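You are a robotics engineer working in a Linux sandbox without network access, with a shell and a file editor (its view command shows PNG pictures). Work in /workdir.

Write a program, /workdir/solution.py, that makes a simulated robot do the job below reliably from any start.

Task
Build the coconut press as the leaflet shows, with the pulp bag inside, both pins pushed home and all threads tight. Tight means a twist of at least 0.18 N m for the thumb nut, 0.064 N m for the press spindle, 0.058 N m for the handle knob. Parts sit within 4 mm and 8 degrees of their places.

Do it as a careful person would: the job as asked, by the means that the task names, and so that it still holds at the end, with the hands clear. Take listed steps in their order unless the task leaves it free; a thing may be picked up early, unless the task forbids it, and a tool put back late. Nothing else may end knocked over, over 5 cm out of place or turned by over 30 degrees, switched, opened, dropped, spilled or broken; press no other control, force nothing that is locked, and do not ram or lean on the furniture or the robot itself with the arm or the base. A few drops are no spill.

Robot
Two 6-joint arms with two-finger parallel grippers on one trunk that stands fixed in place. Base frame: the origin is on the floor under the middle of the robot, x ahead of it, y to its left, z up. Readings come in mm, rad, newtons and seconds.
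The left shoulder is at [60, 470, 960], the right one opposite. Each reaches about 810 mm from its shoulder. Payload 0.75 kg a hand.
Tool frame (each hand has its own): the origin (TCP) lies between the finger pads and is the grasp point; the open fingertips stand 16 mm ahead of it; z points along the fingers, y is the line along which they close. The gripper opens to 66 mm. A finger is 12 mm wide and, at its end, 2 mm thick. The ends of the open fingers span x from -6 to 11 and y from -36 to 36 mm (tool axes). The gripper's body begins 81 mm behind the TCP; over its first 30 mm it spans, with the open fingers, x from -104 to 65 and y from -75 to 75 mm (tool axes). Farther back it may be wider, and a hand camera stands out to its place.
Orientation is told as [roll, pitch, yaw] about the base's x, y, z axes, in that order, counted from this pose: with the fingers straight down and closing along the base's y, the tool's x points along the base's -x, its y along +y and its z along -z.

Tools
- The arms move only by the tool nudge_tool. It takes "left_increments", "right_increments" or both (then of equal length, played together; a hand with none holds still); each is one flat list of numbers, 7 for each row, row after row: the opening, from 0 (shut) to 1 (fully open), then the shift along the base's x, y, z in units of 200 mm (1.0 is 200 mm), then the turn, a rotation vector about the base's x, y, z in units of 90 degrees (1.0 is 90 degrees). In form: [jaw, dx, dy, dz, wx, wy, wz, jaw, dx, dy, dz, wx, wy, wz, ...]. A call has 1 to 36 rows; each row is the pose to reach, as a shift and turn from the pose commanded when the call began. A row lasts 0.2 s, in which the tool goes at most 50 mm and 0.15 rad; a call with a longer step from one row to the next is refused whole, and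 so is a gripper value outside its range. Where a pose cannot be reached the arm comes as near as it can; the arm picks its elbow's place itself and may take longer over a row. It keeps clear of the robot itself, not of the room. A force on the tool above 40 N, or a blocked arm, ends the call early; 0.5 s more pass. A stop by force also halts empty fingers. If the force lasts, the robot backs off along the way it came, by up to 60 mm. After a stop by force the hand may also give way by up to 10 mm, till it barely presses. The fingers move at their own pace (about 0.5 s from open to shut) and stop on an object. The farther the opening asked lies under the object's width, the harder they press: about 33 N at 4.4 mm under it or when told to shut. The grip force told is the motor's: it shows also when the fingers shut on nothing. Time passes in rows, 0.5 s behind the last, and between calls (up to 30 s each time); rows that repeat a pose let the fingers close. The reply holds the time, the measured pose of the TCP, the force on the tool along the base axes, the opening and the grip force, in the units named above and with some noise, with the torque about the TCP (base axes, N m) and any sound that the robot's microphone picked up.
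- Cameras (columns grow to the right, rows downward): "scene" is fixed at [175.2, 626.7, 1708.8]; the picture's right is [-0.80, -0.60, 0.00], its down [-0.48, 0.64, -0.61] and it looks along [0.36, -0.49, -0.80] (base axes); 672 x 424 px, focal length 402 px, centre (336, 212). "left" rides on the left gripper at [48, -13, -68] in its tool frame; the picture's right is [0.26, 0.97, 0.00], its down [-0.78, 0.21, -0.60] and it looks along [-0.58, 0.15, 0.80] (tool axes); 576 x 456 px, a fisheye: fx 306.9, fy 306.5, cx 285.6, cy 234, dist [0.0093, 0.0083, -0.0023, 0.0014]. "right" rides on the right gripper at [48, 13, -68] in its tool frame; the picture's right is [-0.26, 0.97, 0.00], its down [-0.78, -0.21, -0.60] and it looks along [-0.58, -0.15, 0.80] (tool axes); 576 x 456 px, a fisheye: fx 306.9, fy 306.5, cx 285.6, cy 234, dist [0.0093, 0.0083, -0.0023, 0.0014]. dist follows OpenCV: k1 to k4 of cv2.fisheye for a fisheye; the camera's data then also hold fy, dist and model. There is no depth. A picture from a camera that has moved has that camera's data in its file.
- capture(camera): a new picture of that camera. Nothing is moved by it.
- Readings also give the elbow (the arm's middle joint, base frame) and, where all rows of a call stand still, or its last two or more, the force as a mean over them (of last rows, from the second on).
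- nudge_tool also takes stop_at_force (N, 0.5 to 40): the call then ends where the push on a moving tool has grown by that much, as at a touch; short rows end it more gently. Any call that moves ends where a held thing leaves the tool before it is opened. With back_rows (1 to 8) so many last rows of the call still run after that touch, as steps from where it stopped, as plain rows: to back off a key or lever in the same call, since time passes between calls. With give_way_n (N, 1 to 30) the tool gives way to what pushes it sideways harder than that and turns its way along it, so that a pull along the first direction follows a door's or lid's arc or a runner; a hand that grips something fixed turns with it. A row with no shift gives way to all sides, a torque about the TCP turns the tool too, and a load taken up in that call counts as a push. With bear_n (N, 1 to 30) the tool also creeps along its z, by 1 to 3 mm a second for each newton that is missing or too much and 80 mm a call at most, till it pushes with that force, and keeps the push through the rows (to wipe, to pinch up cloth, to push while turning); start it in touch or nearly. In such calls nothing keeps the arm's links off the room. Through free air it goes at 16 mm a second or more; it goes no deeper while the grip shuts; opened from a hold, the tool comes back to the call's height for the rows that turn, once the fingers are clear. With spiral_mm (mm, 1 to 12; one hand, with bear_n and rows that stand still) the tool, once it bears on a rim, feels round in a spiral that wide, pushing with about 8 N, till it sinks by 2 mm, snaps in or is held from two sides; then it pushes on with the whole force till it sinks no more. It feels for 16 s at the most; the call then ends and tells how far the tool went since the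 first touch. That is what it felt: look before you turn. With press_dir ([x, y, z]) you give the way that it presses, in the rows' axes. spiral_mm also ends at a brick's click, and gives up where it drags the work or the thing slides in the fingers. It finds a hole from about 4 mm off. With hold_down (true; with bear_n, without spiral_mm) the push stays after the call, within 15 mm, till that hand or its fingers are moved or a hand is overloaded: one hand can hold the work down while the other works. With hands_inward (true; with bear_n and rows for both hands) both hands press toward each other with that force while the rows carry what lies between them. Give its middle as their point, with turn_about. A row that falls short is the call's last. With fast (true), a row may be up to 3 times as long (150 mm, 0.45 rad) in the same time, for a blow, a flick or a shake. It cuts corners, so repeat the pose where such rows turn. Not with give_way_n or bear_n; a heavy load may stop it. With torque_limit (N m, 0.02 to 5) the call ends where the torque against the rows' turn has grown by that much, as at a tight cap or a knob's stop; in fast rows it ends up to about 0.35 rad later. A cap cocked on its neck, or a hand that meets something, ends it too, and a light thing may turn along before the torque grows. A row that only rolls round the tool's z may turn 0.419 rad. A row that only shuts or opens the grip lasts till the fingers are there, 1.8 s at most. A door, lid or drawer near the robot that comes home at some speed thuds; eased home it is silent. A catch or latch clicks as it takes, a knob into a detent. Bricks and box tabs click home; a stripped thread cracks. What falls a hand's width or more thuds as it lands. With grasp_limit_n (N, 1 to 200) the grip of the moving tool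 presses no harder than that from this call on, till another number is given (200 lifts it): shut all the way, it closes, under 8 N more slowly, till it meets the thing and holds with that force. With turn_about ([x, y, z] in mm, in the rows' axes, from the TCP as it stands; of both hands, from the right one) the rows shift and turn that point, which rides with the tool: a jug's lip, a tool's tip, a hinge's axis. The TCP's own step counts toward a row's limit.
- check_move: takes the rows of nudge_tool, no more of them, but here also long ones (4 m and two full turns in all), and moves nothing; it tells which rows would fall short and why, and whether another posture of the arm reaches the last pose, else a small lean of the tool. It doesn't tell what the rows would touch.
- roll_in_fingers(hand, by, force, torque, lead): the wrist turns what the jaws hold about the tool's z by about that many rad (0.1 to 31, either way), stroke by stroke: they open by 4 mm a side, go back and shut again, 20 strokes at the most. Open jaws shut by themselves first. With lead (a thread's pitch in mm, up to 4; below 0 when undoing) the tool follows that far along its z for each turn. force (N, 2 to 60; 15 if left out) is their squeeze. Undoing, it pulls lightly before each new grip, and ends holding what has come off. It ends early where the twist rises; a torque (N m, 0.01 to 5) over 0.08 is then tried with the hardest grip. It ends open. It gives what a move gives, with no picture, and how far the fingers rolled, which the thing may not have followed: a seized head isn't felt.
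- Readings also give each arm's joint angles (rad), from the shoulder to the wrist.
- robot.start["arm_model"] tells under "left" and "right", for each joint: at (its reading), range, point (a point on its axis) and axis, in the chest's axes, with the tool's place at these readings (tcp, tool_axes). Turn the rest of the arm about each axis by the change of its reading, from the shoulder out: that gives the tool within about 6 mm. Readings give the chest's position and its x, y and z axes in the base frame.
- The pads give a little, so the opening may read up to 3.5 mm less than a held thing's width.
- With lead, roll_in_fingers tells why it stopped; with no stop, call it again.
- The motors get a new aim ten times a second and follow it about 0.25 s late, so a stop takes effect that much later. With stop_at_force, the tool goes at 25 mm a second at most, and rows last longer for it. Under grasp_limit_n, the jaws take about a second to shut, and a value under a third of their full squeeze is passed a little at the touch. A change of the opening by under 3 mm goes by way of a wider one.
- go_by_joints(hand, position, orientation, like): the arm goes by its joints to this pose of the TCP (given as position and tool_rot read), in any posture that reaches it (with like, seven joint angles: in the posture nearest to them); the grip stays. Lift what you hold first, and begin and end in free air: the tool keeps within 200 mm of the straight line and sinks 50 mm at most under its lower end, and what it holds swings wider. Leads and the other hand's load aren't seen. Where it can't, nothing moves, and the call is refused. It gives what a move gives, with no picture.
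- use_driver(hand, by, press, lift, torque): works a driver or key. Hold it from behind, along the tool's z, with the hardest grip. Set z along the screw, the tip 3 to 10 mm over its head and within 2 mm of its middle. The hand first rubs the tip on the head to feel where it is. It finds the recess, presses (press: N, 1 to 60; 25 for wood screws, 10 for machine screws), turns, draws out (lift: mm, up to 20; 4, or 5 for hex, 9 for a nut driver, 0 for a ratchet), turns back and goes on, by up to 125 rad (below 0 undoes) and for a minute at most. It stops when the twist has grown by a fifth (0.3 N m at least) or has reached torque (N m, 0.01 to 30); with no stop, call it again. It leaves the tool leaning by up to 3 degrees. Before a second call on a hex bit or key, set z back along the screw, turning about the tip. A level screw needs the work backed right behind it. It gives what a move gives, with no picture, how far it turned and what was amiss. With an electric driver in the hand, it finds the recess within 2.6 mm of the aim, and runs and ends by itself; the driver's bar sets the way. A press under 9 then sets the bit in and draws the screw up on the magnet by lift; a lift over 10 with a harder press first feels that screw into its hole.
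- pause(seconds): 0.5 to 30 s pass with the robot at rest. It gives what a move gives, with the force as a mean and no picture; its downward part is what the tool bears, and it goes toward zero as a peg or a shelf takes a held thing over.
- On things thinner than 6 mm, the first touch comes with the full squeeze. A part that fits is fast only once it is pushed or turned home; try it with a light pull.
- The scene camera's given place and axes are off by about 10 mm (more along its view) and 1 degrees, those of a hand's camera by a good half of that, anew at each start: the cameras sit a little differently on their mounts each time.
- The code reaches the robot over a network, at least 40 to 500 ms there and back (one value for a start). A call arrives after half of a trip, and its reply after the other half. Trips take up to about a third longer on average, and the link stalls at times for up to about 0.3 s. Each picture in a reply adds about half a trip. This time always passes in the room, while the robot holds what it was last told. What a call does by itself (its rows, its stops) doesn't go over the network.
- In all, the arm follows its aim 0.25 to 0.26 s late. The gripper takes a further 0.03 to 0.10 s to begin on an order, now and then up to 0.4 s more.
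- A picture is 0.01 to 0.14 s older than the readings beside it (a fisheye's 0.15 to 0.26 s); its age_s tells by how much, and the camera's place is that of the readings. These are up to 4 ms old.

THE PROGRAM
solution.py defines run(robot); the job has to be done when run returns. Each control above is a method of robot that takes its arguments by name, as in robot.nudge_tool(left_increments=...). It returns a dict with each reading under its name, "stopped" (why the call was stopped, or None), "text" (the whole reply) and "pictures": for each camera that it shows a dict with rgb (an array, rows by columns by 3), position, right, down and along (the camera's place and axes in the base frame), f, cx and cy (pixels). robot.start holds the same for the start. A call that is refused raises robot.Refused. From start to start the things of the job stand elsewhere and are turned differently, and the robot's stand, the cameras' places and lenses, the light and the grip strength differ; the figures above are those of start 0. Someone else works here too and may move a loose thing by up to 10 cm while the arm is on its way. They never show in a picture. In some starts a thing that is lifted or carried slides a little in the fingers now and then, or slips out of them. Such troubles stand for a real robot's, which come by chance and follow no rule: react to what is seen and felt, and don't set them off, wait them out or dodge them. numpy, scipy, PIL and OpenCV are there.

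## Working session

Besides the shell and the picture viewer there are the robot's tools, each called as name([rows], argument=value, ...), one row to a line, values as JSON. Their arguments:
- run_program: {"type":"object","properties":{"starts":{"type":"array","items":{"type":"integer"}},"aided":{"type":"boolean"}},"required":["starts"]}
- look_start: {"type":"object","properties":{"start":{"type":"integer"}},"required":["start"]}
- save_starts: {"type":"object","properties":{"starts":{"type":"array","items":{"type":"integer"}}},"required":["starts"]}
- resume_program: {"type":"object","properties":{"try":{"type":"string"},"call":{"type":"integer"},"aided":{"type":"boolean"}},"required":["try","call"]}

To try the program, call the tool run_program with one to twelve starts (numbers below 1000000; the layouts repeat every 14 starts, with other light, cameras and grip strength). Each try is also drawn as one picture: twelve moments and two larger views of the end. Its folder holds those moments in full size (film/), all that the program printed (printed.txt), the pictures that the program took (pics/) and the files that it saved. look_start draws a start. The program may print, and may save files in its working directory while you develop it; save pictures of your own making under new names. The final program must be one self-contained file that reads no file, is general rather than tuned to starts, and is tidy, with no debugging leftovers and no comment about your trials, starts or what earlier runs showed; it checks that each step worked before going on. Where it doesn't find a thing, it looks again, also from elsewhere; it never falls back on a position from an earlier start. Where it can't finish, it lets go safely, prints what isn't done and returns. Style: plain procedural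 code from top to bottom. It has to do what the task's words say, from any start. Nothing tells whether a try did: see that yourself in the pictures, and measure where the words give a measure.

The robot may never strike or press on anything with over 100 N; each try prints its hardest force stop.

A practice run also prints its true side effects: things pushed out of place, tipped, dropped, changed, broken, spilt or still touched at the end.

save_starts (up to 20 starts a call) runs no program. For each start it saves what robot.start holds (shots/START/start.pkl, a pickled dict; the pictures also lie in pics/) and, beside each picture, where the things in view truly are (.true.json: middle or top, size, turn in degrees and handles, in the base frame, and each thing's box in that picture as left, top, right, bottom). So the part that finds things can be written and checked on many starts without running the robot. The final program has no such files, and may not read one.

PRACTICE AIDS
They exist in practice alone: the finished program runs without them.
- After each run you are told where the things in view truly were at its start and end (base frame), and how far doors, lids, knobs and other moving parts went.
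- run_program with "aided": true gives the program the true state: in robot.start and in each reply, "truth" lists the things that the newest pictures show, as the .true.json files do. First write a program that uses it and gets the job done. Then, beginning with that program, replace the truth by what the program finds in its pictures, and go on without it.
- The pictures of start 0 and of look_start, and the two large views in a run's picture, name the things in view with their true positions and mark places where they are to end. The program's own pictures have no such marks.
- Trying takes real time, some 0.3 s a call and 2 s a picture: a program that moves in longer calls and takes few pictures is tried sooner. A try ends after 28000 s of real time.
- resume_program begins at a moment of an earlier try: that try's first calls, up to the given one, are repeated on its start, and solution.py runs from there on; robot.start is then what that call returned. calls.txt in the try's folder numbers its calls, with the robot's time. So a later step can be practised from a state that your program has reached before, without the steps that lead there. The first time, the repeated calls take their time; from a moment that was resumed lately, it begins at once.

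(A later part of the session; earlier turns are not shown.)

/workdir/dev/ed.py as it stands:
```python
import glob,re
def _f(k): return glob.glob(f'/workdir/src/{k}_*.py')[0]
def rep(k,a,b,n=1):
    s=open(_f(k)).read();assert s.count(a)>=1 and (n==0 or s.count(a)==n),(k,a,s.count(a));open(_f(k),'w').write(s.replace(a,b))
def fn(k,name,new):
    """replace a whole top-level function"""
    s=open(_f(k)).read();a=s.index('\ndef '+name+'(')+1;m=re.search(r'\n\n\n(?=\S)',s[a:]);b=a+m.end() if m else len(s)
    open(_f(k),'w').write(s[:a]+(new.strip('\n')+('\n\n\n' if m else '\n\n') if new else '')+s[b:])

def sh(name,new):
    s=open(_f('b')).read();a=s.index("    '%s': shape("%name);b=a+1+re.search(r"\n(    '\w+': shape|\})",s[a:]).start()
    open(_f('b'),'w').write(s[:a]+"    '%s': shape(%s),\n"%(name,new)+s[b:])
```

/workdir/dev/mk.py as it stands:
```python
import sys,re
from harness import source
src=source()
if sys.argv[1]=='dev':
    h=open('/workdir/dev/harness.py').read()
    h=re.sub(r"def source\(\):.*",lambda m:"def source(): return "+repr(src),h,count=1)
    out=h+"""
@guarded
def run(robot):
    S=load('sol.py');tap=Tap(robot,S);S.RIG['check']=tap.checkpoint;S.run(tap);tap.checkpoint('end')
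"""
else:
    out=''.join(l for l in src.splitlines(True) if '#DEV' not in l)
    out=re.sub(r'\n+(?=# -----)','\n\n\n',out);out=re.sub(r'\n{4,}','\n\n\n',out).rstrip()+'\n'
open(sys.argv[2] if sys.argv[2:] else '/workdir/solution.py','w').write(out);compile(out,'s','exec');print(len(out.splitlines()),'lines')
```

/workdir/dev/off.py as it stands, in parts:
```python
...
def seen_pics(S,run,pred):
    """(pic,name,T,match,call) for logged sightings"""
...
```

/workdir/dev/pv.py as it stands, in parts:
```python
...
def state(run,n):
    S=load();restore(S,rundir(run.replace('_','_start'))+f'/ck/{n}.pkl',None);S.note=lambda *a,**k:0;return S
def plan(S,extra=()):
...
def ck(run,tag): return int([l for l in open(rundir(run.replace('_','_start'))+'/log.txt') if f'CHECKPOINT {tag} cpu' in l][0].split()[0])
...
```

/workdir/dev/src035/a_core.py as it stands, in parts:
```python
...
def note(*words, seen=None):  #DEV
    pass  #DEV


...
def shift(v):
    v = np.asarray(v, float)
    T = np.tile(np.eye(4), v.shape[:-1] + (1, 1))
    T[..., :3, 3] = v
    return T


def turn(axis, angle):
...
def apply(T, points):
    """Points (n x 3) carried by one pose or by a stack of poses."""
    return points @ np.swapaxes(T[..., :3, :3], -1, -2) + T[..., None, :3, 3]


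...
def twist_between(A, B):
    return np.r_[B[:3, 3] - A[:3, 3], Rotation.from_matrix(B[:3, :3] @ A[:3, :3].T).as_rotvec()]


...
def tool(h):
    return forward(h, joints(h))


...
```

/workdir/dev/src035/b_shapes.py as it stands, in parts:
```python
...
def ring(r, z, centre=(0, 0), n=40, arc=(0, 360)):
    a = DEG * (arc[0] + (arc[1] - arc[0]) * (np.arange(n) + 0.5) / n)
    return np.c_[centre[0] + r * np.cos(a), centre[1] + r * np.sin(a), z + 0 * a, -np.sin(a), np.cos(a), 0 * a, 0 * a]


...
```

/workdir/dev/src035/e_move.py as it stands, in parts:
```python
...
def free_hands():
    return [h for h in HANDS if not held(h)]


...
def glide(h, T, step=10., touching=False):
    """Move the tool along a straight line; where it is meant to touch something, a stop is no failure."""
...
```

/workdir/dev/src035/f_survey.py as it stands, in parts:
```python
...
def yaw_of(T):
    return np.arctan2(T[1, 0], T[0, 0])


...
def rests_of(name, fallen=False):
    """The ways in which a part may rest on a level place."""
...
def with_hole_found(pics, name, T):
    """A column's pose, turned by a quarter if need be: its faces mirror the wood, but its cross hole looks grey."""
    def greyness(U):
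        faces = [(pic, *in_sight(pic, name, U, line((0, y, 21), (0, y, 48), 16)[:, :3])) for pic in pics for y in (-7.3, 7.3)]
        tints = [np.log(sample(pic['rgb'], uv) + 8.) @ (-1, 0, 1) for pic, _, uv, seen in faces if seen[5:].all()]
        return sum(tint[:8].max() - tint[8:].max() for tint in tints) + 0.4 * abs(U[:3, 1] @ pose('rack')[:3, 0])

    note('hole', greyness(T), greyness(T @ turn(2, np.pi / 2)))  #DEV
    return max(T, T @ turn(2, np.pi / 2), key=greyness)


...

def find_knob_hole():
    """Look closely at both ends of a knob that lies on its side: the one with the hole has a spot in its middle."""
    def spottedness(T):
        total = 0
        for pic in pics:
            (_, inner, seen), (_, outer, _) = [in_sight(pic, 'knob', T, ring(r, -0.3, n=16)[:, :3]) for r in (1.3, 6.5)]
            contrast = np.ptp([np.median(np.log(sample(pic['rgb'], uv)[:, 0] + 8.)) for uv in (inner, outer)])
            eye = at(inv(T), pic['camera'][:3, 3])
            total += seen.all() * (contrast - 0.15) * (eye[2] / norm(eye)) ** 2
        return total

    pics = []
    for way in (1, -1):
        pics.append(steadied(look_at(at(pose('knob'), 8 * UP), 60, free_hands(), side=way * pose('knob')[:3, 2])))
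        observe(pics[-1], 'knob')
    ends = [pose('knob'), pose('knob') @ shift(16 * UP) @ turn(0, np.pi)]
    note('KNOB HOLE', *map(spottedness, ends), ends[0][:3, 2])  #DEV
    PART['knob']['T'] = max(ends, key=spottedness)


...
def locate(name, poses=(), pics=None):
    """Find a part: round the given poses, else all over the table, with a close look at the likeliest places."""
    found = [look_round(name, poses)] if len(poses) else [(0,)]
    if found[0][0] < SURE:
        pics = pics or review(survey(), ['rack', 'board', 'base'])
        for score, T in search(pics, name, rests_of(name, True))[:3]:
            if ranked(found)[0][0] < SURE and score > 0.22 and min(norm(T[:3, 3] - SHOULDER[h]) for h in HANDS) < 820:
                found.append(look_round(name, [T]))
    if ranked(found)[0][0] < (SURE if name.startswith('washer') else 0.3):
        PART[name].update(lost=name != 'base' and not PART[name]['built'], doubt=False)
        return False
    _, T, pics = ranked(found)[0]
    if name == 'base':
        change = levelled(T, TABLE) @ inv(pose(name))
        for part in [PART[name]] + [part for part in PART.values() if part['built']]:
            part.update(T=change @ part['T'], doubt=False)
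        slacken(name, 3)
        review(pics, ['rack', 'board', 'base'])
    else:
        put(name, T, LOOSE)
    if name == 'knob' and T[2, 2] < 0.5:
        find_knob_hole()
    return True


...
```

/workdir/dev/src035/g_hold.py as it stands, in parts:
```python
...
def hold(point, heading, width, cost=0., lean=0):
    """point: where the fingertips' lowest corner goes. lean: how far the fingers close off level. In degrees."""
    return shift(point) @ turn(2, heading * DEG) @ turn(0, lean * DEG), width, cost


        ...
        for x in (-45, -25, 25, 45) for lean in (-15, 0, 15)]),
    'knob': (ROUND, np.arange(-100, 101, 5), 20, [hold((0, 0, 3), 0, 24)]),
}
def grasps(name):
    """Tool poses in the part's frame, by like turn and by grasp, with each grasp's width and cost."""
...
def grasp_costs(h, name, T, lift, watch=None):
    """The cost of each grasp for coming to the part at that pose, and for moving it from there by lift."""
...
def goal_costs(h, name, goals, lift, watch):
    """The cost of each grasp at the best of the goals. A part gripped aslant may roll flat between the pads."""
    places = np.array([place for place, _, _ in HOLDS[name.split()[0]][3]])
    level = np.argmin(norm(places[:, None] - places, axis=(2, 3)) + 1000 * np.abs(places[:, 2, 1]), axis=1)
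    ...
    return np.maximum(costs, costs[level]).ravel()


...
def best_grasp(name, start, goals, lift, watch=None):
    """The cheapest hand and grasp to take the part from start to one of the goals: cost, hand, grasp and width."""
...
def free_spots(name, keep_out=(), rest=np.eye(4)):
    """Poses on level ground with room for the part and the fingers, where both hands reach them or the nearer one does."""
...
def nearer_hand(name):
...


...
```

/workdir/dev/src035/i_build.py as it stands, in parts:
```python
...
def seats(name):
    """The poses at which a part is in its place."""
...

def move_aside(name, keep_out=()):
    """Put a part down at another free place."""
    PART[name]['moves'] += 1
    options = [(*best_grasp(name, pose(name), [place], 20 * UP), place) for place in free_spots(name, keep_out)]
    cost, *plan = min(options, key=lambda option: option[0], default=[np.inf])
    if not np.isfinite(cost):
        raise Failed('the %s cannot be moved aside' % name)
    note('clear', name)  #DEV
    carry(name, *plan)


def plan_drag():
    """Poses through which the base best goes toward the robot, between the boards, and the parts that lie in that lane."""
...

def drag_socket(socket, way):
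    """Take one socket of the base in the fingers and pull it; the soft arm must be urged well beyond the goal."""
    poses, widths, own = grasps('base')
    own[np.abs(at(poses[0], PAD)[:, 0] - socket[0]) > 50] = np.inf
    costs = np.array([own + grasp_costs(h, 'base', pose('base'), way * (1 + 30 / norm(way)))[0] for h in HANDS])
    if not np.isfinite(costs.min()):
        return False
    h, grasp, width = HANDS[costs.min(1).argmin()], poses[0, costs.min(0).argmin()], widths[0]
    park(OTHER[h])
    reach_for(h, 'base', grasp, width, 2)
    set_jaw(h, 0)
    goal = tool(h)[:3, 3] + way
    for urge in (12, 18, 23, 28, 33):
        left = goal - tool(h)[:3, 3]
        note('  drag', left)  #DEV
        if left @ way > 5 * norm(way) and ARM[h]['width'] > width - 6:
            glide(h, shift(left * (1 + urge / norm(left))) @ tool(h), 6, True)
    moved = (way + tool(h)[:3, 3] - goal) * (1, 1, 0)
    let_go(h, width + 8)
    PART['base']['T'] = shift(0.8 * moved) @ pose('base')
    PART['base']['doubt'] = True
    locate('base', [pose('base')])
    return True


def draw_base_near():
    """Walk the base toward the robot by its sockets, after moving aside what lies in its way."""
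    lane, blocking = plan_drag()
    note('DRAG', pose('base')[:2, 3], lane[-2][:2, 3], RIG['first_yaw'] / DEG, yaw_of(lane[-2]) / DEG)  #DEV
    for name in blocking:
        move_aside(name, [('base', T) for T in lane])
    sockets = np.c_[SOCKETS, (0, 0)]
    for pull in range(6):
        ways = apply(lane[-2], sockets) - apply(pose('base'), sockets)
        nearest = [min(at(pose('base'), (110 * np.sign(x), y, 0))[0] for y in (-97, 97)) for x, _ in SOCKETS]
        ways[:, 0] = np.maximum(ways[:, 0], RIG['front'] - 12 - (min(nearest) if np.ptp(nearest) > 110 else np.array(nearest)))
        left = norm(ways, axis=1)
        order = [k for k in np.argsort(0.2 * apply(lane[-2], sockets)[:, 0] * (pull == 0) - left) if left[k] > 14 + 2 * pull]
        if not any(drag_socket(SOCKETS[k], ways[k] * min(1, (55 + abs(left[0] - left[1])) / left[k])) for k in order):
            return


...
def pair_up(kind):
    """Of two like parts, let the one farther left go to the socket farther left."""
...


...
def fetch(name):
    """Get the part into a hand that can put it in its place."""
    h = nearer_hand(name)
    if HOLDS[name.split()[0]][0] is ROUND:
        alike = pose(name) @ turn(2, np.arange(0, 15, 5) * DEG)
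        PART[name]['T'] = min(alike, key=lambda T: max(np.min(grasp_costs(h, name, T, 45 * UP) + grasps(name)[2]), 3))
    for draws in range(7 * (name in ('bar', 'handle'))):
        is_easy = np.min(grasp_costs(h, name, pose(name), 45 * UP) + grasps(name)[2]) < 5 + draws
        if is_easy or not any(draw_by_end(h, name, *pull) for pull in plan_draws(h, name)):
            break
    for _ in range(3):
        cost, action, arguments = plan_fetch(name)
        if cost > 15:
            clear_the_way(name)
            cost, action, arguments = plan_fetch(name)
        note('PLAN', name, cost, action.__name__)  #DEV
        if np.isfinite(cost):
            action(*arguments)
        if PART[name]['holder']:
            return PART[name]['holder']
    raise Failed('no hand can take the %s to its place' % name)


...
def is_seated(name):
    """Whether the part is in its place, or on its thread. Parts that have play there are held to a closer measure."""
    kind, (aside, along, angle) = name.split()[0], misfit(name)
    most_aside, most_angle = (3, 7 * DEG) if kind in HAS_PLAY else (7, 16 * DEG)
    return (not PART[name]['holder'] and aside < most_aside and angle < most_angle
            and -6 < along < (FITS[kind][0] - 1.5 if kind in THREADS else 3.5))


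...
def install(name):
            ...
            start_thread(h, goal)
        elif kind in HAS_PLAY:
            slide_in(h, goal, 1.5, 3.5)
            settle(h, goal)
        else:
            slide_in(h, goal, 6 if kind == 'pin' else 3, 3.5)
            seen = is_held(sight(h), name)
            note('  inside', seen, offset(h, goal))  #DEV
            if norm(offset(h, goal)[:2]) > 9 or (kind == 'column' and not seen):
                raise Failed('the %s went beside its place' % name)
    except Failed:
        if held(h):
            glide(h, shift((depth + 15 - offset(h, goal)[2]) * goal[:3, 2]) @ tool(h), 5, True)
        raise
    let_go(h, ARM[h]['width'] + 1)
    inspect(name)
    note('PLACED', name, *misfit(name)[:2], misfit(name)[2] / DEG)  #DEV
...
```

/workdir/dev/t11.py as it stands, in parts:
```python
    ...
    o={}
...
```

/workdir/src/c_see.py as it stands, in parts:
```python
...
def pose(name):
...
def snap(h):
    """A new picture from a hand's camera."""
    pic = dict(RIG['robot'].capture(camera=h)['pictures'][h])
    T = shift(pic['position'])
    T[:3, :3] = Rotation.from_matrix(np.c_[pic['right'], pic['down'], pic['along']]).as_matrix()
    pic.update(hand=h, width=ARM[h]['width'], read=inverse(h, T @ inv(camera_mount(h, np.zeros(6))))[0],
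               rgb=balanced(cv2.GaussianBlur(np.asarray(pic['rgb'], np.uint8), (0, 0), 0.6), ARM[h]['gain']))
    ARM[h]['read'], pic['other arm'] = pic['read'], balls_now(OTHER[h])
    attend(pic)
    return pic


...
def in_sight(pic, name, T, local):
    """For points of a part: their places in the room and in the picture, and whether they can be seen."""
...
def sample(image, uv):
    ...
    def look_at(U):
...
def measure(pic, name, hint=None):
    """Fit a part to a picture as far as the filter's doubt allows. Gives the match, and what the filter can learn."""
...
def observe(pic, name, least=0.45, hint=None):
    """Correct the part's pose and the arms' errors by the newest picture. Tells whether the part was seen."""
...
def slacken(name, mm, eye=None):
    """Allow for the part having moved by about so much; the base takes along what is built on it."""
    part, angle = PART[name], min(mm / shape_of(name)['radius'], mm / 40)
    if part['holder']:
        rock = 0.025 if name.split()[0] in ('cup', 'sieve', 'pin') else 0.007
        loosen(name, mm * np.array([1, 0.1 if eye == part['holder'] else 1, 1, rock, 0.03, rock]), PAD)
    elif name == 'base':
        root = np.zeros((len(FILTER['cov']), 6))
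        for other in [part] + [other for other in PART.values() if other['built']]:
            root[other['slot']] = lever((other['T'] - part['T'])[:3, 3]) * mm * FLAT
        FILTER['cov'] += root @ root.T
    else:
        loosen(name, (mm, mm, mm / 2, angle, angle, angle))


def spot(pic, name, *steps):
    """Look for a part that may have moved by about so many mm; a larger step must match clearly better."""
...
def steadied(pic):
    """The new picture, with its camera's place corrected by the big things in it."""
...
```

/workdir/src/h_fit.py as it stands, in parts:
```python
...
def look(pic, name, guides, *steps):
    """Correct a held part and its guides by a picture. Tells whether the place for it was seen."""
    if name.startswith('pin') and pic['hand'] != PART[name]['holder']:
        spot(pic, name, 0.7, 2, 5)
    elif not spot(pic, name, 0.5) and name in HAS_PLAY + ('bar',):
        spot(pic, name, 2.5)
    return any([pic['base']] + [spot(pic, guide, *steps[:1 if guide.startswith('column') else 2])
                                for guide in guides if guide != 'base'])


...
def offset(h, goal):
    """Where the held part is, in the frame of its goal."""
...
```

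```bash
cd /workdir/dev; sed -i "s/S.table_front()/S.RIG['front']/g" pv.py; python - <<'E'
from pv import *
S=state('035_112',ck('035_112','pin 1'))
S.pair_up('pin')
cv2.imwrite('/workdir/pics/a.png',plan(S,[('pin 1',S.seats('pin 1')[0]),('pin 2',S.seats('pin 2')[0])]))
for name in('pin 1','pin 2'):
    goals=S.seats(name);lift=goals[0][:3,2]*55.5
    print(name,S.pose(name)[:3,3],goals[0][:3,3],goals[0][:3,2])
    for h in S.HANDS:
        print(h,S.grasp_costs(h,name,S.pose(name),45*S.UP).min(),S.goal_costs(h,name,goals,lift,'base').min(),S.goal_costs(h,name,goals,lift*0.8,'base').min(), S.goal_costs(h,name,goals,lift*0.1,'base').min())
print(S.yaw_of(S.pose('base'))/S.DEG,S.RIG['first_yaw']/S.DEG,S.SOCKETS,S.RIG['front'])
lane,bl=S.plan_drag();print(lane[-2][:3,3],S.yaw_of(lane[-2])/S.DEG,bl)
E
```

```text
pin 1 [ 483.5 -263.1  765.5] [567.  114.6 786. ] [ 0.3 -1.   0. ]
left inf inf inf inf
right 0.5344929902627255 inf inf inf
pin 2 [ 482.8 -319.   768.1] [385.6  57.8 786. ] [ 0.3 -1.   0. ]
left inf 1.9131678854725493 1.6970323544633537 1.3898760488622972
right 0.522299754325552 0.8483606387326554 0.8600894320287148 0.8783280701088096
17.37559053191912 6.736629788221193 ((-95, 33), (95, 33)) 359.00136224249275
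[468.6  -4.9 740.2] -2.263370211778788 ['column 1', 'column 2']
```

View /workdir/pics/a.png

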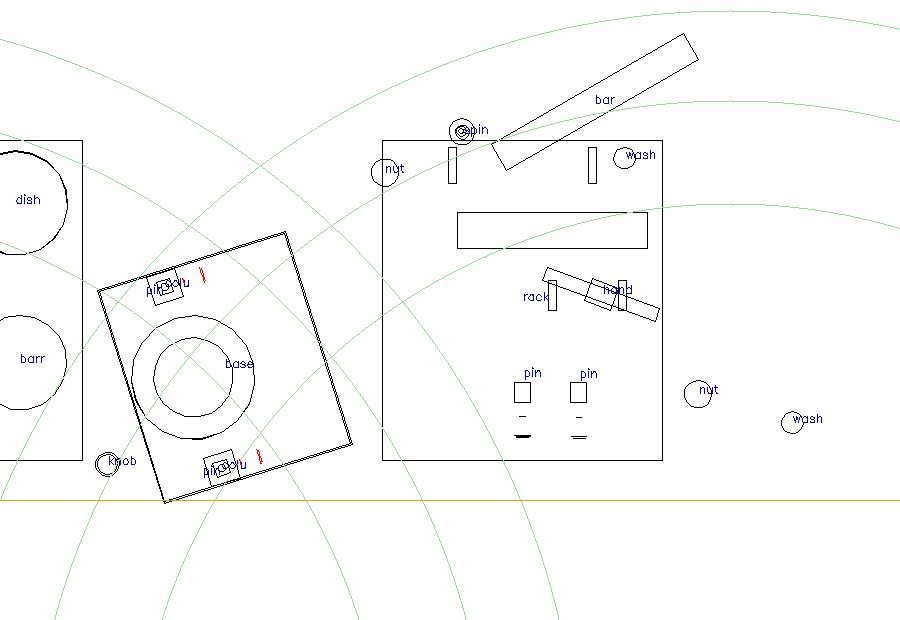

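```bash
cd /workdir/dev; python - <<'E'
from ed import *
rep('c',"rock = 0.025 if name.split()[0] in ('cup', 'sieve', 'pin') else 0.007","rock = 0.025 if name in ('cup', 'sieve') or (name.startswith('pin') and mm > 1.5) else 0.007")
rep('h',"""    if name.startswith('pin') and pic['hand'] != PART[name]['holder']:
        spot(pic, name, 0.7, 2, 5)
""","""    if name.startswith('pin') and pic['hand'] != PART[name]['holder'] and measure(pic, name)[0] < 0.56:
        spot(pic, name, 0.5, 2, 5, 9)
""")
E
sed -i "s/if tr: o.append(.*/if tr: o.append('%s%.0f,%.1f(%.0f)'%('so'[own],tr[0]['tilt']-90-np.arcsin(S.pose(tag)[2,2])\/D,tr[0]['centre'][2]-30.5*np.sin((tr[0]['tilt']-90)*D)-740-S.pose(tag)[2,3]+S.pose('base')[2,3],100*S.measure(p,tag)[0]))/" t13.py
(python t13.py 113 114 115 116 117 > o1.txt &  python t13.py 118 119 120 122 123 124 > o2.txt; wait); cat o1.txt o2.txt
python - <<'E'
from pv import *
S=state('035_112',ck('035_112','column 1'))
lane,bl=S.plan_drag();sockets=np.c_[S.SOCKETS,(0,0)]
ways=S.apply(lane[-2],sockets)-S.apply(S.pose('base'),sockets);print(ways,bl)
for k in (0,1):
  for share in (1,.6,.35,.15):
    for extra in (30,15):
      poses,widths,own=S.grasps('base');own[np.abs(S.at(poses[0],S.PAD)[:,0]-S.SOCKETS[k][0])>50]=np.inf;way=ways[k]*share
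      print(k,share,extra,[np.min(own+S.grasp_costs(h,'base',S.pose('base'),way*(1+extra/S.norm(way)))[0]).round(1) for h in S.HANDS])
S=state('035_112',ck('035_112','pin 1'));T0=S.pose('base').copy();C=[S.pose(c).copy() for c in('column 1','column 2')]
for a in (0,3,6,9,12,15,19):
    p=S.at(T0,sockets[0]);ch=S.shift(p)@S.turn(2,-a*S.DEG)@S.shift(-p);S.PART['base']['T']=ch@T0
    for c,T in zip(('column 1','column 2'),C): S.PART[c]['T']=ch@T
    goals=S.seats('pin 1');lift=goals[0][:3,2]*55.5
    print(a,goals[0][:3,3],[S.goal_costs(h,'pin 1',goals,lift,'base').min() for h in S.HANDS])
E
grep -h 'drag \|LOCATE base\|DRAG\|PLAN pin' ../runs/03[0-4]_start{56,70,84,98}/log.txt 2>/dev/null | grep -v ' drag ' | head -30
```

```text
113 pin 1 o3,-2.1(81) o2,-2.0(78) s2,-1.9(57) s1,-1.3(80) s-1,0.1(85) s-2,1.5(83) o2,-2.4(87) o29,-20.9(54) s22,-15.3(72) s10,-5.2(79) s9,-5.3(81) s8,-5.2(77) o10,-6.0(67) o20,-10.7(63)
113 pin 2 o6,-4.6(79) o4,-2.4(80) s-1,3.6(68) s0,1.7(54) s0,1.0(68) s-0,1.6(54) o-0,0.4(85) o5,-4.0(80) s-2,3.0(69) s1,0.7(82) s2,-0.3(69) s2,0.2(72) o2,-1.1(85) o7,-1.8(74)
114 pin 1 o1,0.2(90) o1,-0.2(78) s1,-0.5(50) s1,-1.6(80) s1,-1.4(72) s2,-2.3(71) o-5,4.4(75) o-7,4.9(76) s-3,0.3(61) s-2,-2.5(70) s-1,-3.3(58) s-1,-2.9(66) o-0,-0.9(74) o-6,4.6(75)
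115 pin 1 o1,-0.4(81) o0,0.4(77) s1,-0.1(62) s1,-0.5(84) s0,-0.2(82) s0,0.3(84) o-0,-0.2(86)
115 pin 2 o3,-1.4(80) o2,-2.4(82) s2,-2.1(79) s2,-1.8(83) o2,-2.4(79) o2,-2.1(96) s1,-1.2(66) s2,-1.4(78) s1,-1.1(79) s1,-0.9(78) o1,-0.3(87)
116 pin 1 o-0,-0.2(86) o0,0.1(88) s2,1.7(80) s1,0.3(78) s1,0.0(77) s1,-0.1(72) o1,-1.1(84)
116 pin 2 o-3,1.6(88) o-3,3.3(81) s-2,0.8(84) s-1,1.1(75) o-1,0.2(85) o1,-2.3(79) s1,-1.1(53) s2,-1.9(62) s2,-2.2(74) s2,-2.8(68) o0,-0.6(86)
117 pin 1 o1,-1.2(80) o1,-3.3(88) s0,-2.6(71) s-0,-0.1(82) s0,0.1(86) s-0,0.4(88) o-0,0.7(65)
117 pin 2 o1,-1.0(94) o1,-1.2(84) s1,-1.8(83) s1,-2.4(0) s1,-2.1(0) s1,-2.2(0) o-0,0.3(78) o-0,-0.1(90)
118 pin 1 o-1,1.1(83) o-1,1.1(73) s-1,0.9(65) s-1,0.4(86) s-0,0.6(89) s0,0.3(97) o-1,1.6(90)
118 pin 2 o0,-0.0(100) o1,-0.4(100) s1,-0.3(90) s0,0.7(76) s-0,0.2(80) s-0,1.5(81) o0,0.5(92)
119 pin 1 o2,-1.2(89) o3,-2.6(93) s0,0.4(77) s0,-0.4(86) s-1,0.3(88) s-0,-0.8(90) o1,-1.2(99)
119 pin 2 o-1,1.3(79) o-2,2.6(82) s-2,1.9(71) s-1,0.9(73) s-1,-0.2(67) s-0,0.2(74) o-1,-0.6(93)
120 pin 1 o2,-1.7(90) o3,-2.8(88) s3,-2.6(72) s3,-2.7(75) o1,-0.7(78) o0,-0.8(89) s0,0.1(71) s0,-0.4(85) s0,0.2(86) s-0,-0.2(83) o-2,2.0(67)
120 pin 2 o-0,0.7(86) o-0,0.4(93) s-0,0.7(75) s-1,0.0(98) s-0,0.1(75) s-0,0.9(86) o-0,0.4(95)
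122 pin 1 o-1,-0.7(69) o-1,-0.8(83) s-0,-0.3(76) s-1,0.3(87) s-1,0.1(83) s-1,0.5(92) o-1,0.2(87)
122 pin 2 o-0,0.1(86) o-1,0.8(71) s-2,2.3(67) s-2,2.0(69) s-1,1.4(63) s-1,1.3(69) o-0,-0.5(89)
123 pin 1 o2,0.5(75) o0,0.3(88) s-0,1.6(78) s-0,1.0(71) s0,0.9(70) s0,-0.6(83) o0,-0.0(92) o-0,0.8(97)
123 pin 2 o-1,1.7(83) o0,-0.2(84) s0,-0.0(81) s0,-0.0(88) s-0,0.5(77) s1,-0.4(90) o-0,1.0(87)
124 pin 1 o1,-0.9(86) o2,-2.1(82) s1,-0.2(68) s1,0.2(77) s0,0.3(85) s0,0.1(83) o-1,1.1(95)
124 pin 2 o0,0.1(95) o-0,0.2(91) s0,2.1(69) s2,-0.7(67) s2,-1.6(67) s3,-1.4(67) o0,-0.0(85)
[[-17.5  -6.3   0. ]
 [ -9.  -70.4  -0. ]] []
0 1 30 [np.float64(0.7), np.float64(1.2)]
0 1 15 [np.float64(0.7), np.float64(1.2)]
0 0.6 30 [np.float64(0.7), np.float64(1.2)]
0 0.6 15 [np.float64(0.7), np.float64(1.2)]
0 0.35 30 [np.float64(0.7), np.float64(1.2)]
0 0.35 15 [np.float64(0.7), np.float64(1.2)]
0 0.15 30 [np.float64(0.7), np.float64(1.2)]
0 0.15 15 [np.float64(0.7), np.float64(1.2)]
1 1 30 [np.float64(inf), np.float64(inf)]
1 1 15 [np.float64(inf), np.float64(inf)]
1 0.6 30 [np.float64(inf), np.float64(inf)]
1 0.6 15 [np.float64(inf), np.float64(inf)]
1 0.35 30 [np.float64(inf), np.float64(inf)]
1 0.35 15 [np.float64(inf), np.float64(inf)]
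1 0.15 30 [np.float64(inf), np.float64(inf)]
1 0.15 15 [np.float64(4.2), np.float64(inf)]
0 [567.  114.6 786. ] [np.float64(inf), np.float64(inf)]
3 [570.7 105.3 786. ] [np.float64(inf), np.float64(6.123258941622437)]
6 [574.   95.9 786. ] [np.float64(inf), np.float64(4.901088895641713)]
9 [576.7  86.2 786. ] [np.float64(inf), np.float64(4.3967394856997855)]
12 [579.   76.5 786. ] [np.float64(inf), np.float64(2.8971788561074328)]
15 [580.7  66.6 786. ] [np.float64(inf), np.float64(2.364257471264321)]
19 [582.3  53.4 786. ] [np.float64(inf), np.float64(2.077965601479535)]
```

```bash
cd /workdir/dev; python tx.py 035_112:203:238 | cut -c1-220 | head -40; python tr.py 035_112 195 255 'base' | cut -c1-100 | uniq -f1; ls -d ../runs/0{2,3}*_start{0,14,28,42,56,70,84,98,112} 2>/dev/null; for d in $(ls -d ../runs/03*_start{0,14,28,42,56,70,84,98} 2>/dev/null); do grep 'DRAG\|LOCATE base\|PLAN pin' $d/log.txt | head -7; done; grep -n "JOINT_FRICTION\|STIFF\|SAG" ../src/a_core.py | head; grep -A12 "^def lead" ../src/a_core.py; for d in ../runs/035_start*; do echo $d; grep 'DRAG' $d/log.txt; python tr.py $(basename $d | sed s/start//) 270 400 base | tail -1 | cut -c1-60; done
```

```text
203 captur l 0 p 0 F 0 w None
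204 nudge_ l 8 p [506.1  51.2 789.4] F [ 6.5 -7.8 -1.9] w 42.8
205 nudge_ l 2 p [506.   52.3 789.1] F [  7.9 -10.1  -0.9] w 30.1
206 nudge_ l 17 p [488.6  58.1 789.6] F [-15.5  20.5   0.2] w 30.1 stopped in row 9 (left hand): the force on the tool passed its limit at 40 N (the readings are from after the stop); the commanded pose is now the measur
207 go_by_ l 0 p [488.7  58.1 789.6] F [-0.5  1.9  0.7] w 30.1
208 nudge_ l 15 p [453.2  55.2 790.9] F [16.3  1.7  0.3] w 30.1
209 nudge_ l 11 p [452.6  45.  790.4] F [-6.1 28.1  1.4] w 30.1
210 nudge_ l 10 p [439.2  47.8 790.9] F [ 22.6 -12.   -0.2] w 30.1
211 nudge_ l 2 p [420.9  37.1 787.5] F [ 6.8 -9.6 -1. ] w 46.1
212 nudge_ l 10 p [434.5  47.  807.5] F [ 0.4 -2.8 -0.5] w 46.1
213 nudge_ l 2 p [434.7  46.5 807.6] F [ 0.5 -3.8 -1.6] w 51.1
214 nudge_ l 7 p [427.4  45.5 833.5] F [ 2.3 -4.4 -2.4] w 51.1
215 go_by_ l 0 p [427.4  45.5 833.6] F [ 4.3 -7.2 -1.5] w 51.1
216 nudge_ l 24 p [490.3  75.3 921.6] F [-10.8  10.3  -5.3] w 51.1
217 captur l 0 p 0 F 0 w None
218 nudge_ l 17 p [ 258.4  431.6 1049.3] F [ 1.6 -0.8 -0.2] w 51.1
219 nudge_ r 20 p [523.7 -67.5 899.4] F [-1.9 -1.8 -2.6] w 34.4
220 captur r 0 p 0 F 0 w None
221 nudge_ r 20 p [ 257.3 -425.1 1050.5] F [6.  2.5 4.3] w 34.4
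222 nudge_ l 26 p [576.  171.9 870.4] F [-16.1   3.5  -1. ] w 51.1
223 captur l 0 p 0 F 0 w None
224 nudge_ l 21 p [458.4  35.2 911.6] F [-2.8  4.4 -2.9] w 51.1
225 captur l 0 p 0 F 0 w None
226 nudge_ l 2 p [458.7  35.3 912.3] F [-2.   4.9 -1.6] w 43.0
227 nudge_ l 10 p [442.2  48.3 831. ] F [  7.9 -10.5  -0.7] w 43.0
228 captur l 0 p 0 F 0 w None
229 nudge_ l 7 p [442.7  48.6 801.3] F [  9.1 -10.8  -1.6] w 43.0
230 captur l 0 p 0 F 0 w None
231 nudge_ l 7 p [443.4  49.  788.2] F [-8.1 11.5 -1.3] w 43.0
232 nudge_ l 2 p [442.8  48.8 788.4] F [-14.8  18.7  -0.2] w 30.1
233 nudge_ l 19 p [389.4  47.1 790.3] F [18.4 -0.1 -0.1] w 30.1
234 nudge_ l 11 p [385.1  41.5 790.4] F [ 7.6 16.9  0.5] w 30.1
235 nudge_ l 11 p [382.5  39.  790.5] F [13.   7.9  0.4] w 30.1
236 nudge_ l 11 p [378.8  37.2 790.5] F [17.8  5.1 -0.7] w 30.2
237 nudge_ l 11 p [376.6  35.5 790.3] F [21.9 -5.4  3.9] w 30.2
238 nudge_ l 2 p [345.2  16.4 787.1] F [ 2.6 -5.9  0.1] w 46.3
201 | base [609  31 775] y7 t0
217 | base [548  36 775] y12 t0
243 | base [489  36 775] y17 t0
../runs/027_start28
../runs/028_start0
../runs/030_start42
../runs/033_start70
../runs/033_start84
../runs/033_start98
../runs/034_start70
../runs/034_start84
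../runs/035_start112
88 168 DRAG [611.9  32.6] [461.8  -2.8] 6.82 -2.18
164 357 DRAG [612.4  33.8] [462.2  -2.7] 6.82 -2.18
191 432 LOCATE base 0.21 [550.   37.7 739.8] 1.00
251 559 LOCATE base 0.71 [549.2  38.  741. ] 1.00
281 633 LOCATE base 0.15 [481.6  36.5 734.5] 1.00
341 764 LOCATE base 0.70 [482.2  35.3 741.1] 1.00
437 955 PLAN pin 1 7.35 pick
17:JOINT_STIFFNESS = np.array([200., 265, 227, 78, 37, 10.4]) * 1000
19:JOINT_FRICTION = np.array([2.4, 6.5, 6, 2.4, 3.2, 2.8]) / 1000
20:SAG = np.array([[0, 54, 0, 0, 0, 0], [0, 46.5, 18.5, 0, 0, 0], [0, 22, 9, 41, 23.5, 0]]) / 1e6
173:    sag = (SAG * arms).sum(0) + WEIGHTS.get(str(held(h)).split()[0], 0) * arms.sum(0) / JOINT_STIFFNESS
174:    friction = JOINT_FRICTION + (0, 0.53 * abs(sag[1]), 0, 0, 0, 0)
def lead(h, q, way):
    """How far the command must be ahead of joints that move in the given directions, against sag and friction."""
    F = frames(h, q)
    arms = np.diff([jacobian(h, q, F[k][:3, 3])[2] for k in (2, 3, 6)], axis=0, prepend=0)
    sag = (SAG * arms).sum(0) + WEIGHTS.get(str(held(h)).split()[0], 0) * arms.sum(0) / JOINT_STIFFNESS
    friction = JOINT_FRICTION + (0, 0.53 * abs(sag[1]), 0, 0, 0, 0)
    learnt = ARM[h]['learnt']
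    return learnt[0] + sag + way * (friction + learnt[1])


def renew_command(h, rise=0.):
    """Rows count from the last command, which is not read back: replace it by a known one. In free air that is exact."""
    q = ARM[h]['read']
../runs/035_start112
114 275 DRAG [612.1  31. ] [468.6  -4.9] 6.74 -2.26
273 | base [489  36 775] y17 t0
../runs/035_start113
107 250 DRAG [521.6  37.6] [421.5   6.1] -91.09 -91.09
272 | base [413   2 775] y-91 t0
../runs/035_start114
161 470 DRAG [514.   13.5] [418.8   6.5] -87.89 -87.89
270 | base [418   9 775] y-86 t0
../runs/035_start115
115 310 DRAG [514.7  33. ] [414.9  12. ] -89.40 -89.40
272 | base [410   8 775] y-86 t0
../runs/035_start116
98 227 DRAG [526.9  -4.4] [440.6 -16.4] 95.03 95.03
270 | base [437 -15 775] y95 t0
../runs/035_start117
96 256 DRAG [454.8  22.5] [369.4   4.5] -91.72 -91.72
272 | base [376   3 775] y-92 t0
../runs/035_start118
102 272 DRAG [482.  -17.4] [390.4 -35.6] -2.88 -2.88
280 | base [408 -41 775] y3 t0
../runs/035_start119
116 277 DRAG [514.6  26.5] [418.   3.] -90.11 -90.11
271 | base [426   9 775] y-87 t0
../runs/035_start120
117 289 DRAG [492.8  22.3] [441.2  13.1] -178.62 172.38
270 | base [431   2 775] y170 t0
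../runs/035_start122
105 276 DRAG [518.3  18.5] [413.8  10.8] -91.59 -91.59
272 | base [421  15 775] y-89 t0
../runs/035_start123
97 244 DRAG [612.7  26.7] [475.1  -0.8] -13.42 4.58
271 | base [476  14 775] y11 t0
../runs/035_start124
108 283 DRAG [462.9 -20.3] [374.9 -34.6] -90.83 -90.83
270 | base [375 -34 775] y-93 t0
```

```bash
cd /workdir/dev; grep -A2 "'nut':" ../src/b_shapes.py | cut -c1-200; cat > t14.py <<'E'
from off import *
from pv import state,ck
for r in sys.argv[1:]:
    S=state(r,ck(r,'drag'))
    for n in S.PART: S.PART[n]['lost']=n!='knob'
    L=seen_pics(S,r.replace('_','_start'),lambda s:s[1]=='knob' and s[2]>0.6)
    o={}
    for p,name,T,m,n in L:
        if T[2,2]<0.8 or T[2,3]>770: continue
        p['other arm']=(np.zeros((1,1,3)),np.zeros(1))
        U=T@S.shift(16*S.UP)@S.turn(0,np.pi)
        (_,inner,seen),(_,outer,_)=[S.in_sight(p,'knob',U,S.ring(k,-0.3,n=16)[:,:3]) for k in (1.3,6.5)]
        a,b=[np.median(np.log(S.sample(p['rgb'],uv)[:,0]+8.)) for uv in (inner,outer)]
        eye=S.at(S.inv(U),p['camera'][:3,3]);o[n]='%d: %.2f d%.0f c%.2f%s'%(n,a-b,S.norm(eye),-eye[2]/S.norm(eye),'' if seen.all() else '!')
    print(r,*o.values(),sep=' | ')
E
(python t14.py 035_112 035_113 035_115 035_116 035_117 035_118 > o1.txt & python t14.py 035_119 035_120 035_122 035_123 035_124 > o2.txt; wait); cat o1.txt o2.txt; grep -h 'PLACED pin\|inside' ../runs/035_*/log.txt | grep -B1 'PLACED pin' | grep -v '^--' | cut -d' ' -f3- | paste - -
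```

```text
    'nut': shape([ring(13.7, 14, n=32), ring(3.9, 14, n=12), ring(13.7, 0, n=28), flanks(13.7, 0, 14, 3)],
                 [tube(0, 13.7, 0, 14)], 'brass', [ring(9, 14, n=10)], 14),
    'spindle': shape([flanks(6.9, 3, 46, 12), ring(13, 46.3, n=32), ring(13, 61.3, n=32), flanks(13, 46, 61.3),
035_112 | 189: -0.00 d84 c0.98 | 191: 0.01 d84 c0.98
035_113 | 177: 0.03 d126 c0.98 | 180: 0.06 d99 c0.99 | 191: 0.02 d85 c0.99
035_115 | 1279: 0.00 d124 c0.66 | 1282: -0.03 d97 c0.57
035_116 | 1312: -0.00 d121 c0.75 | 1315: -0.00 d98 c0.68
035_117 | 1308: 0.05 d136 c0.65 | 1311: 0.02 d111 c0.60
035_118
035_119 | 1269: 0.01 d113 c0.65 | 1272: 0.01 d90 c0.53
035_120 | 1418: 0.02 d123 c0.75 | 1421: -0.04 d101 c0.65
035_122 | 1401: -1.60 d112 c0.61 | 1404: -1.09 d92 c0.47
035_123 | 1494: -0.01 d127 c0.96 | 1497: -0.01 d104 c0.95
035_124 | 1202: 0.08 d131 c0.76 | 1205: 0.08 d107 c0.69
  inside True [-1.1  8.1  1.7]	PLACED pin 1 6.19 -0.50 4.34
  inside True [-2.4  7.8 -0.5]	PLACED pin 2 9.98 -0.46 0.24
  inside True [-5.5  6.9 -0.9]	PLACED pin 2 6.39 -2.22 1.82
  inside True [-1.  -0.1 -1.6]	PLACED pin 1 0.94 -1.28 0.28
  inside True [ 0.5 -0.  -0.3]	PLACED pin 2 1.29 -1.75 1.72
  inside True [ 1.1 -0.2 -1.3]	PLACED pin 1 0.35 -1.19 1.96
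  inside True [-0.4  0.3 -1.1]	PLACED pin 2 1.44 -0.59 1.49
  inside True [-1.9  0.8 -2.1]	PLACED pin 1 1.73 -1.07 0.46
  inside True [-1.1  0.1 -1.1]	PLACED pin 2 1.20 -1.25 0.47
  inside True [-1.8 -0.7 -1.9]	PLACED pin 1 1.42 -1.00 0.87
  inside True [-0.9 -1.7 -2.9]	PLACED pin 2 1.20 -1.34 0.78
  inside True [ 1.6  0.6 -0.5]	PLACED pin 1 0.57 -0.69 2.49
  inside True [-0.1 -0.2 -1.9]	PLACED pin 2 0.62 -1.56 0.27
  inside True [-0.4  1.5 -0.5]	PLACED pin 1 0.27 -0.49 2.99
  inside True [ 0.2 -0.5 -1.1]	PLACED pin 2 0.76 -1.37 0.85
  inside True [-0.8  1.8 -1.5]	PLACED pin 1 0.71 -0.87 1.79
  inside True [-0.   0.7 -1.4]	PLACED pin 2 1.09 -1.38 1.57
  inside True [-1.5 -1.2 -1.2]	PLACED pin 1 1.10 -1.05 0.28
  inside True [-1.  -0.  -1.9]	PLACED pin 2 0.59 -1.49 0.61
  inside True [-1.6  1.2 -0.1]	PLACED pin 1 1.44 -0.56 0.32
  inside True [-1.2  0.5 -1.5]	PLACED pin 2 1.08 -1.14 1.26
```

```bash
cd /workdir/dev; python - <<'E'
from ed import *
# knob on its head
fn('f','find_knob_hole','''def find_knob_hole():
    """Look closely at those ends of the knob that can be seen: the one with the hole has a spot in its middle."""
    def spottedness(T):
        total = 0
        for pic in pics:
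            (_, inner, seen), (_, outer, _) = [in_sight(pic, 'knob', T, ring(r, -0.3, n=16)[:, :3]) for r in (1.3, 6.5)]
            contrast = np.ptp([np.median(np.log(sample(pic['rgb'], uv)[:, 0] + 8.)) for uv in (inner, outer)])
            eye = at(inv(T), pic['camera'][:3, 3])
            total += seen.all() * (contrast - (0.15 if lying else 0.35)) * (eye[2] / norm(eye)) ** 2
        return total

    pics, lying = [], abs(pose('knob')[2, 2]) < 0.5
    for way in (1, -1) if lying else (1,):
        pics.append(steadied(look_at(at(pose('knob'), 8 * UP), 60, free_hands(), side=way * pose('knob')[:3, 2])))
        observe(pics[-1], 'knob')
    ends = [pose('knob'), pose('knob') @ shift(16 * UP) @ turn(0, np.pi)]
    note('KNOB HOLE', *map(spottedness, ends), ends[0][:3, 2])  #DEV
    PART['knob']['T'] = max(ends, key=spottedness)
''')
rep('f',"    if name == 'knob' and T[2, 2] < 0.5:\n","    if name == 'knob':\n")
rep('g',"'knob': (ROUND, np.arange(-100, 101, 5), 20, [hold((0, 0, 3), 0, 24)]),","'knob': (ROUND, np.arange(-145, 146, 5), 20, [hold((0, 0, 3), 0, 24), hold((0, 0, -3), 0, 24, 4)]),")
rep('i','''def move_aside(name, keep_out=()):
    """Put a part down at another free place."""
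    PART[name]['moves'] += 1
    options = [(*best_grasp(name, pose(name), [place], 20 * UP), place) for place in free_spots(name, keep_out)]
''','''def is_upside_down(name):
    return name == 'knob' and pose(name)[2, 2] < -0.5


def move_aside(name, keep_out=()):
    """Put a part down at another free place; a knob that stands on its head is laid on its side there."""
    PART[name]['moves'] += 1
    places = free_spots(name, keep_out, rests_of(name)[1] if is_upside_down(name) else np.eye(4))
    options = [(*best_grasp(name, pose(name), [place], 20 * UP), place) for place in places]
''')
rep('i','''    h = nearer_hand(name)
    if HOLDS''','''    if is_upside_down(name):
        move_aside(name)
        locate(name, [pose(name)])
    h = nearer_hand(name)
    if HOLDS''')
# columns: the rack's way counts
rep('f','''    """A column's pose, turned by a quarter if need be: its faces mirror the wood, but its cross hole looks grey."""''','''    """A column's pose, turned by a quarter if need be: its cross hole looks grey, and faces the front in the rack."""''')
rep('f',"+ 0.4 * abs(U[:3, 1] @ pose('rack')[:3, 0])","+ 5 * abs(U[2, 2] * U[:3, 1] @ pose('rack')[:3, 0])")
# pins: closer checks
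rep('i',"""    most_aside, most_angle = (3, 7 * DEG) if kind in HAS_PLAY else (7, 16 * DEG)
""","""    most_aside, most_angle = (3, 7 * DEG) if kind in HAS_PLAY else (4, 9 * DEG) if kind == 'pin' else (7, 16 * DEG)
""")
rep('i',"if norm(offset(h, goal)[:2]) > 9 or (kind == 'column' and not seen):","if norm(offset(h, goal)[:2]) > (5.5 if kind == 'pin' else 9) or (kind == 'column' and not seen):")
# steering a trailing base
rep('i','''def drag_socket(socket, way):
    """Take one socket of the base in the fingers and pull it; the soft arm must be urged well beyond the goal."""
''','''def drag_socket(socket, way, steer):
    """Take one socket of the base in the fingers and pull it; the soft arm must be urged well beyond the goal.
    Where the other socket trails behind, the wrist steers the base by that angle."""
''')
rep('i','''    goal = tool(h)[:3, 3] + way
    for urge''','''    goal, steered = tool(h)[:3, 3] + way, turn(2, np.clip(1.3 * steer, -0.17, 0.17)) @ shift(-tool(h)[:3, 3]) @ tool(h)
    trails = np.sign(socket[0]) * pose('base')[:3, 0] @ way > 0.8 * norm(way)
    for urge''')
rep('i',"""            glide(h, shift(left * (1 + urge / norm(left))) @ tool(h), 6, True)
""","""            glide(h, shift(left * (1 + urge / norm(left))) @ (shift(goal - left) @ steered if trails else tool(h)), 6, True)
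""")
rep('i',"""        if not any(drag_socket(SOCKETS[k], ways[k] * min(1, (55 + abs(left[0] - left[1])) / left[k])) for k in order):""","""        steer = twist_between(pose('base'), lane[-2])[5]
        if not any(drag_socket(SOCKETS[k], ways[k] * min(1, (55 + np.ptp(left)) / left[k]), steer) for k in order):""")
E
python mk.py dev; python - <<'E'
from pv import *
import time
S=state('035_122',ck('035_122','knob'))
S.PART['knob']['T']=S.pose('knob')@S.shift(16*S.UP)@S.turn(0,np.pi)
t=time.time();name='knob'
places=S.free_spots(name,(),S.rests_of(name)[1])
for p in places:
    c,h,g,w=S.best_grasp(name,S.pose(name),[p],20*S.UP)
    goals=S.seats(name);lift=goals[0][:3,2]*31
    c2=S.best_grasp(name,p,goals,lift)
    print(p[:3,3].round(),p[:3,2].round(2),round(c,1),h,S.at(g,S.PAD).round(1),round(np.arccos(-g[2,2])/S.DEG),'| then',round(c2[0],1),c2[1],S.at(c2[2],S.PAD).round(1),round(np.arccos(-c2[2][2,2])/S.DEG))
print(time.time()-t,S.pose(name)[:3,3],[S.grasp_costs(h,name,S.pose(name),45*S.UP).min(0).round(1) for h in ['right']])
E
```

```text
114 lines
[ 368. -152.  762.] [-1.  0.  0.] 11.0 right [-0.   0.  11.3] 130 | then 3.6 right [ 0.   0.  11.6] 40
[ 448. -500.  752.] [-1.  0.  0.] 9.4 right [-0.   0.  11.3] 130 | then 6.5 right [ 0.   0.  11.1] 55
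[ 368. -145.  762.] [-0.5 -0.9  0. ] inf left [ 0.   0.  11.6] 145 | then 5.5 right [ 0.  -0.  11.5] 45
[ 444. -493.  752.] [-0.5 -0.9  0. ] 10.8 right [-0.   0.   5.1] 125 | then 5.4 right [ 0.   0.  10.5] 65
[ 360. -145.  762.] [ 0.5 -0.9  0. ] 9.4 right [-0.   0.  11.3] 130 | then 3.6 right [ 0.   0.  11.5] 45
[ 432. -373.  762.] [ 0.5 -0.9  0. ] 9.2 right [-0.   0.  11.3] 130 | then 3.4 right [ 0.   0.  11.6] 35
[ 352. -152.  762.] [ 1. -0.  0.] 10.5 right [0.  0.  5.6] 140 | then 5.3 right [ 0.   0.  10.8] 60
[ 432. -500.  752.] [ 1. -0.  0.] 12.9 right [-0.   0.   5.1] 125 | then 4.1 right [ 0.  -0.  11.3] 50
[ 360. -159.  762.] [0.5 0.9 0. ] 11.3 right [-0.   0.  11.3] 130 | then 7.7 right [0.  0.  8.6] 85
[ 436. -507.  752.] [0.5 0.9 0. ] inf left [ 0.   0.  11.6] 145 | then 3.8 right [ 0.   0.  11.5] 45
[ 368. -159.  762.] [-0.5  0.9  0. ] 10.5 right [-0.   0.   5.1] 125 | then 3.6 right [ 0.   0.  11.6] 40
[ 440. -387.  762.] [-0.5  0.9  0. ] 9.2 right [-0.   0.  11.3] 130 | then 3.7 right [ 0.   0.  11.5] 45
4.379863023757935 [ 614.1 -437.1  758.3] [array([5.9, 5.7, 5.1, 4.2, inf, inf, inf, inf, inf, inf, inf, inf, inf, inf, inf, inf, inf, inf, inf, inf, inf, inf, inf, inf, inf, inf, inf, inf, inf, inf, inf, inf, inf, inf, inf, inf, inf, inf, inf, inf, inf, inf,
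       inf, inf, inf, inf, inf, inf, inf, inf, inf, inf, inf, inf, inf, inf, inf, 5.7, 5.9, 1.1, 1.1, 1.2, 1.3, 1.5, inf, inf, inf, inf, inf, inf, inf, inf, inf, inf, inf, inf, inf, inf, inf, inf, inf, inf, inf, inf,
       inf, inf, inf, inf, inf, inf, inf, inf, inf, inf, inf, inf, inf, inf, inf, inf, inf, inf, inf, inf, inf, inf, inf, inf, inf, inf, inf, inf, inf, inf, inf, inf, 1.2, 1.1])]
```

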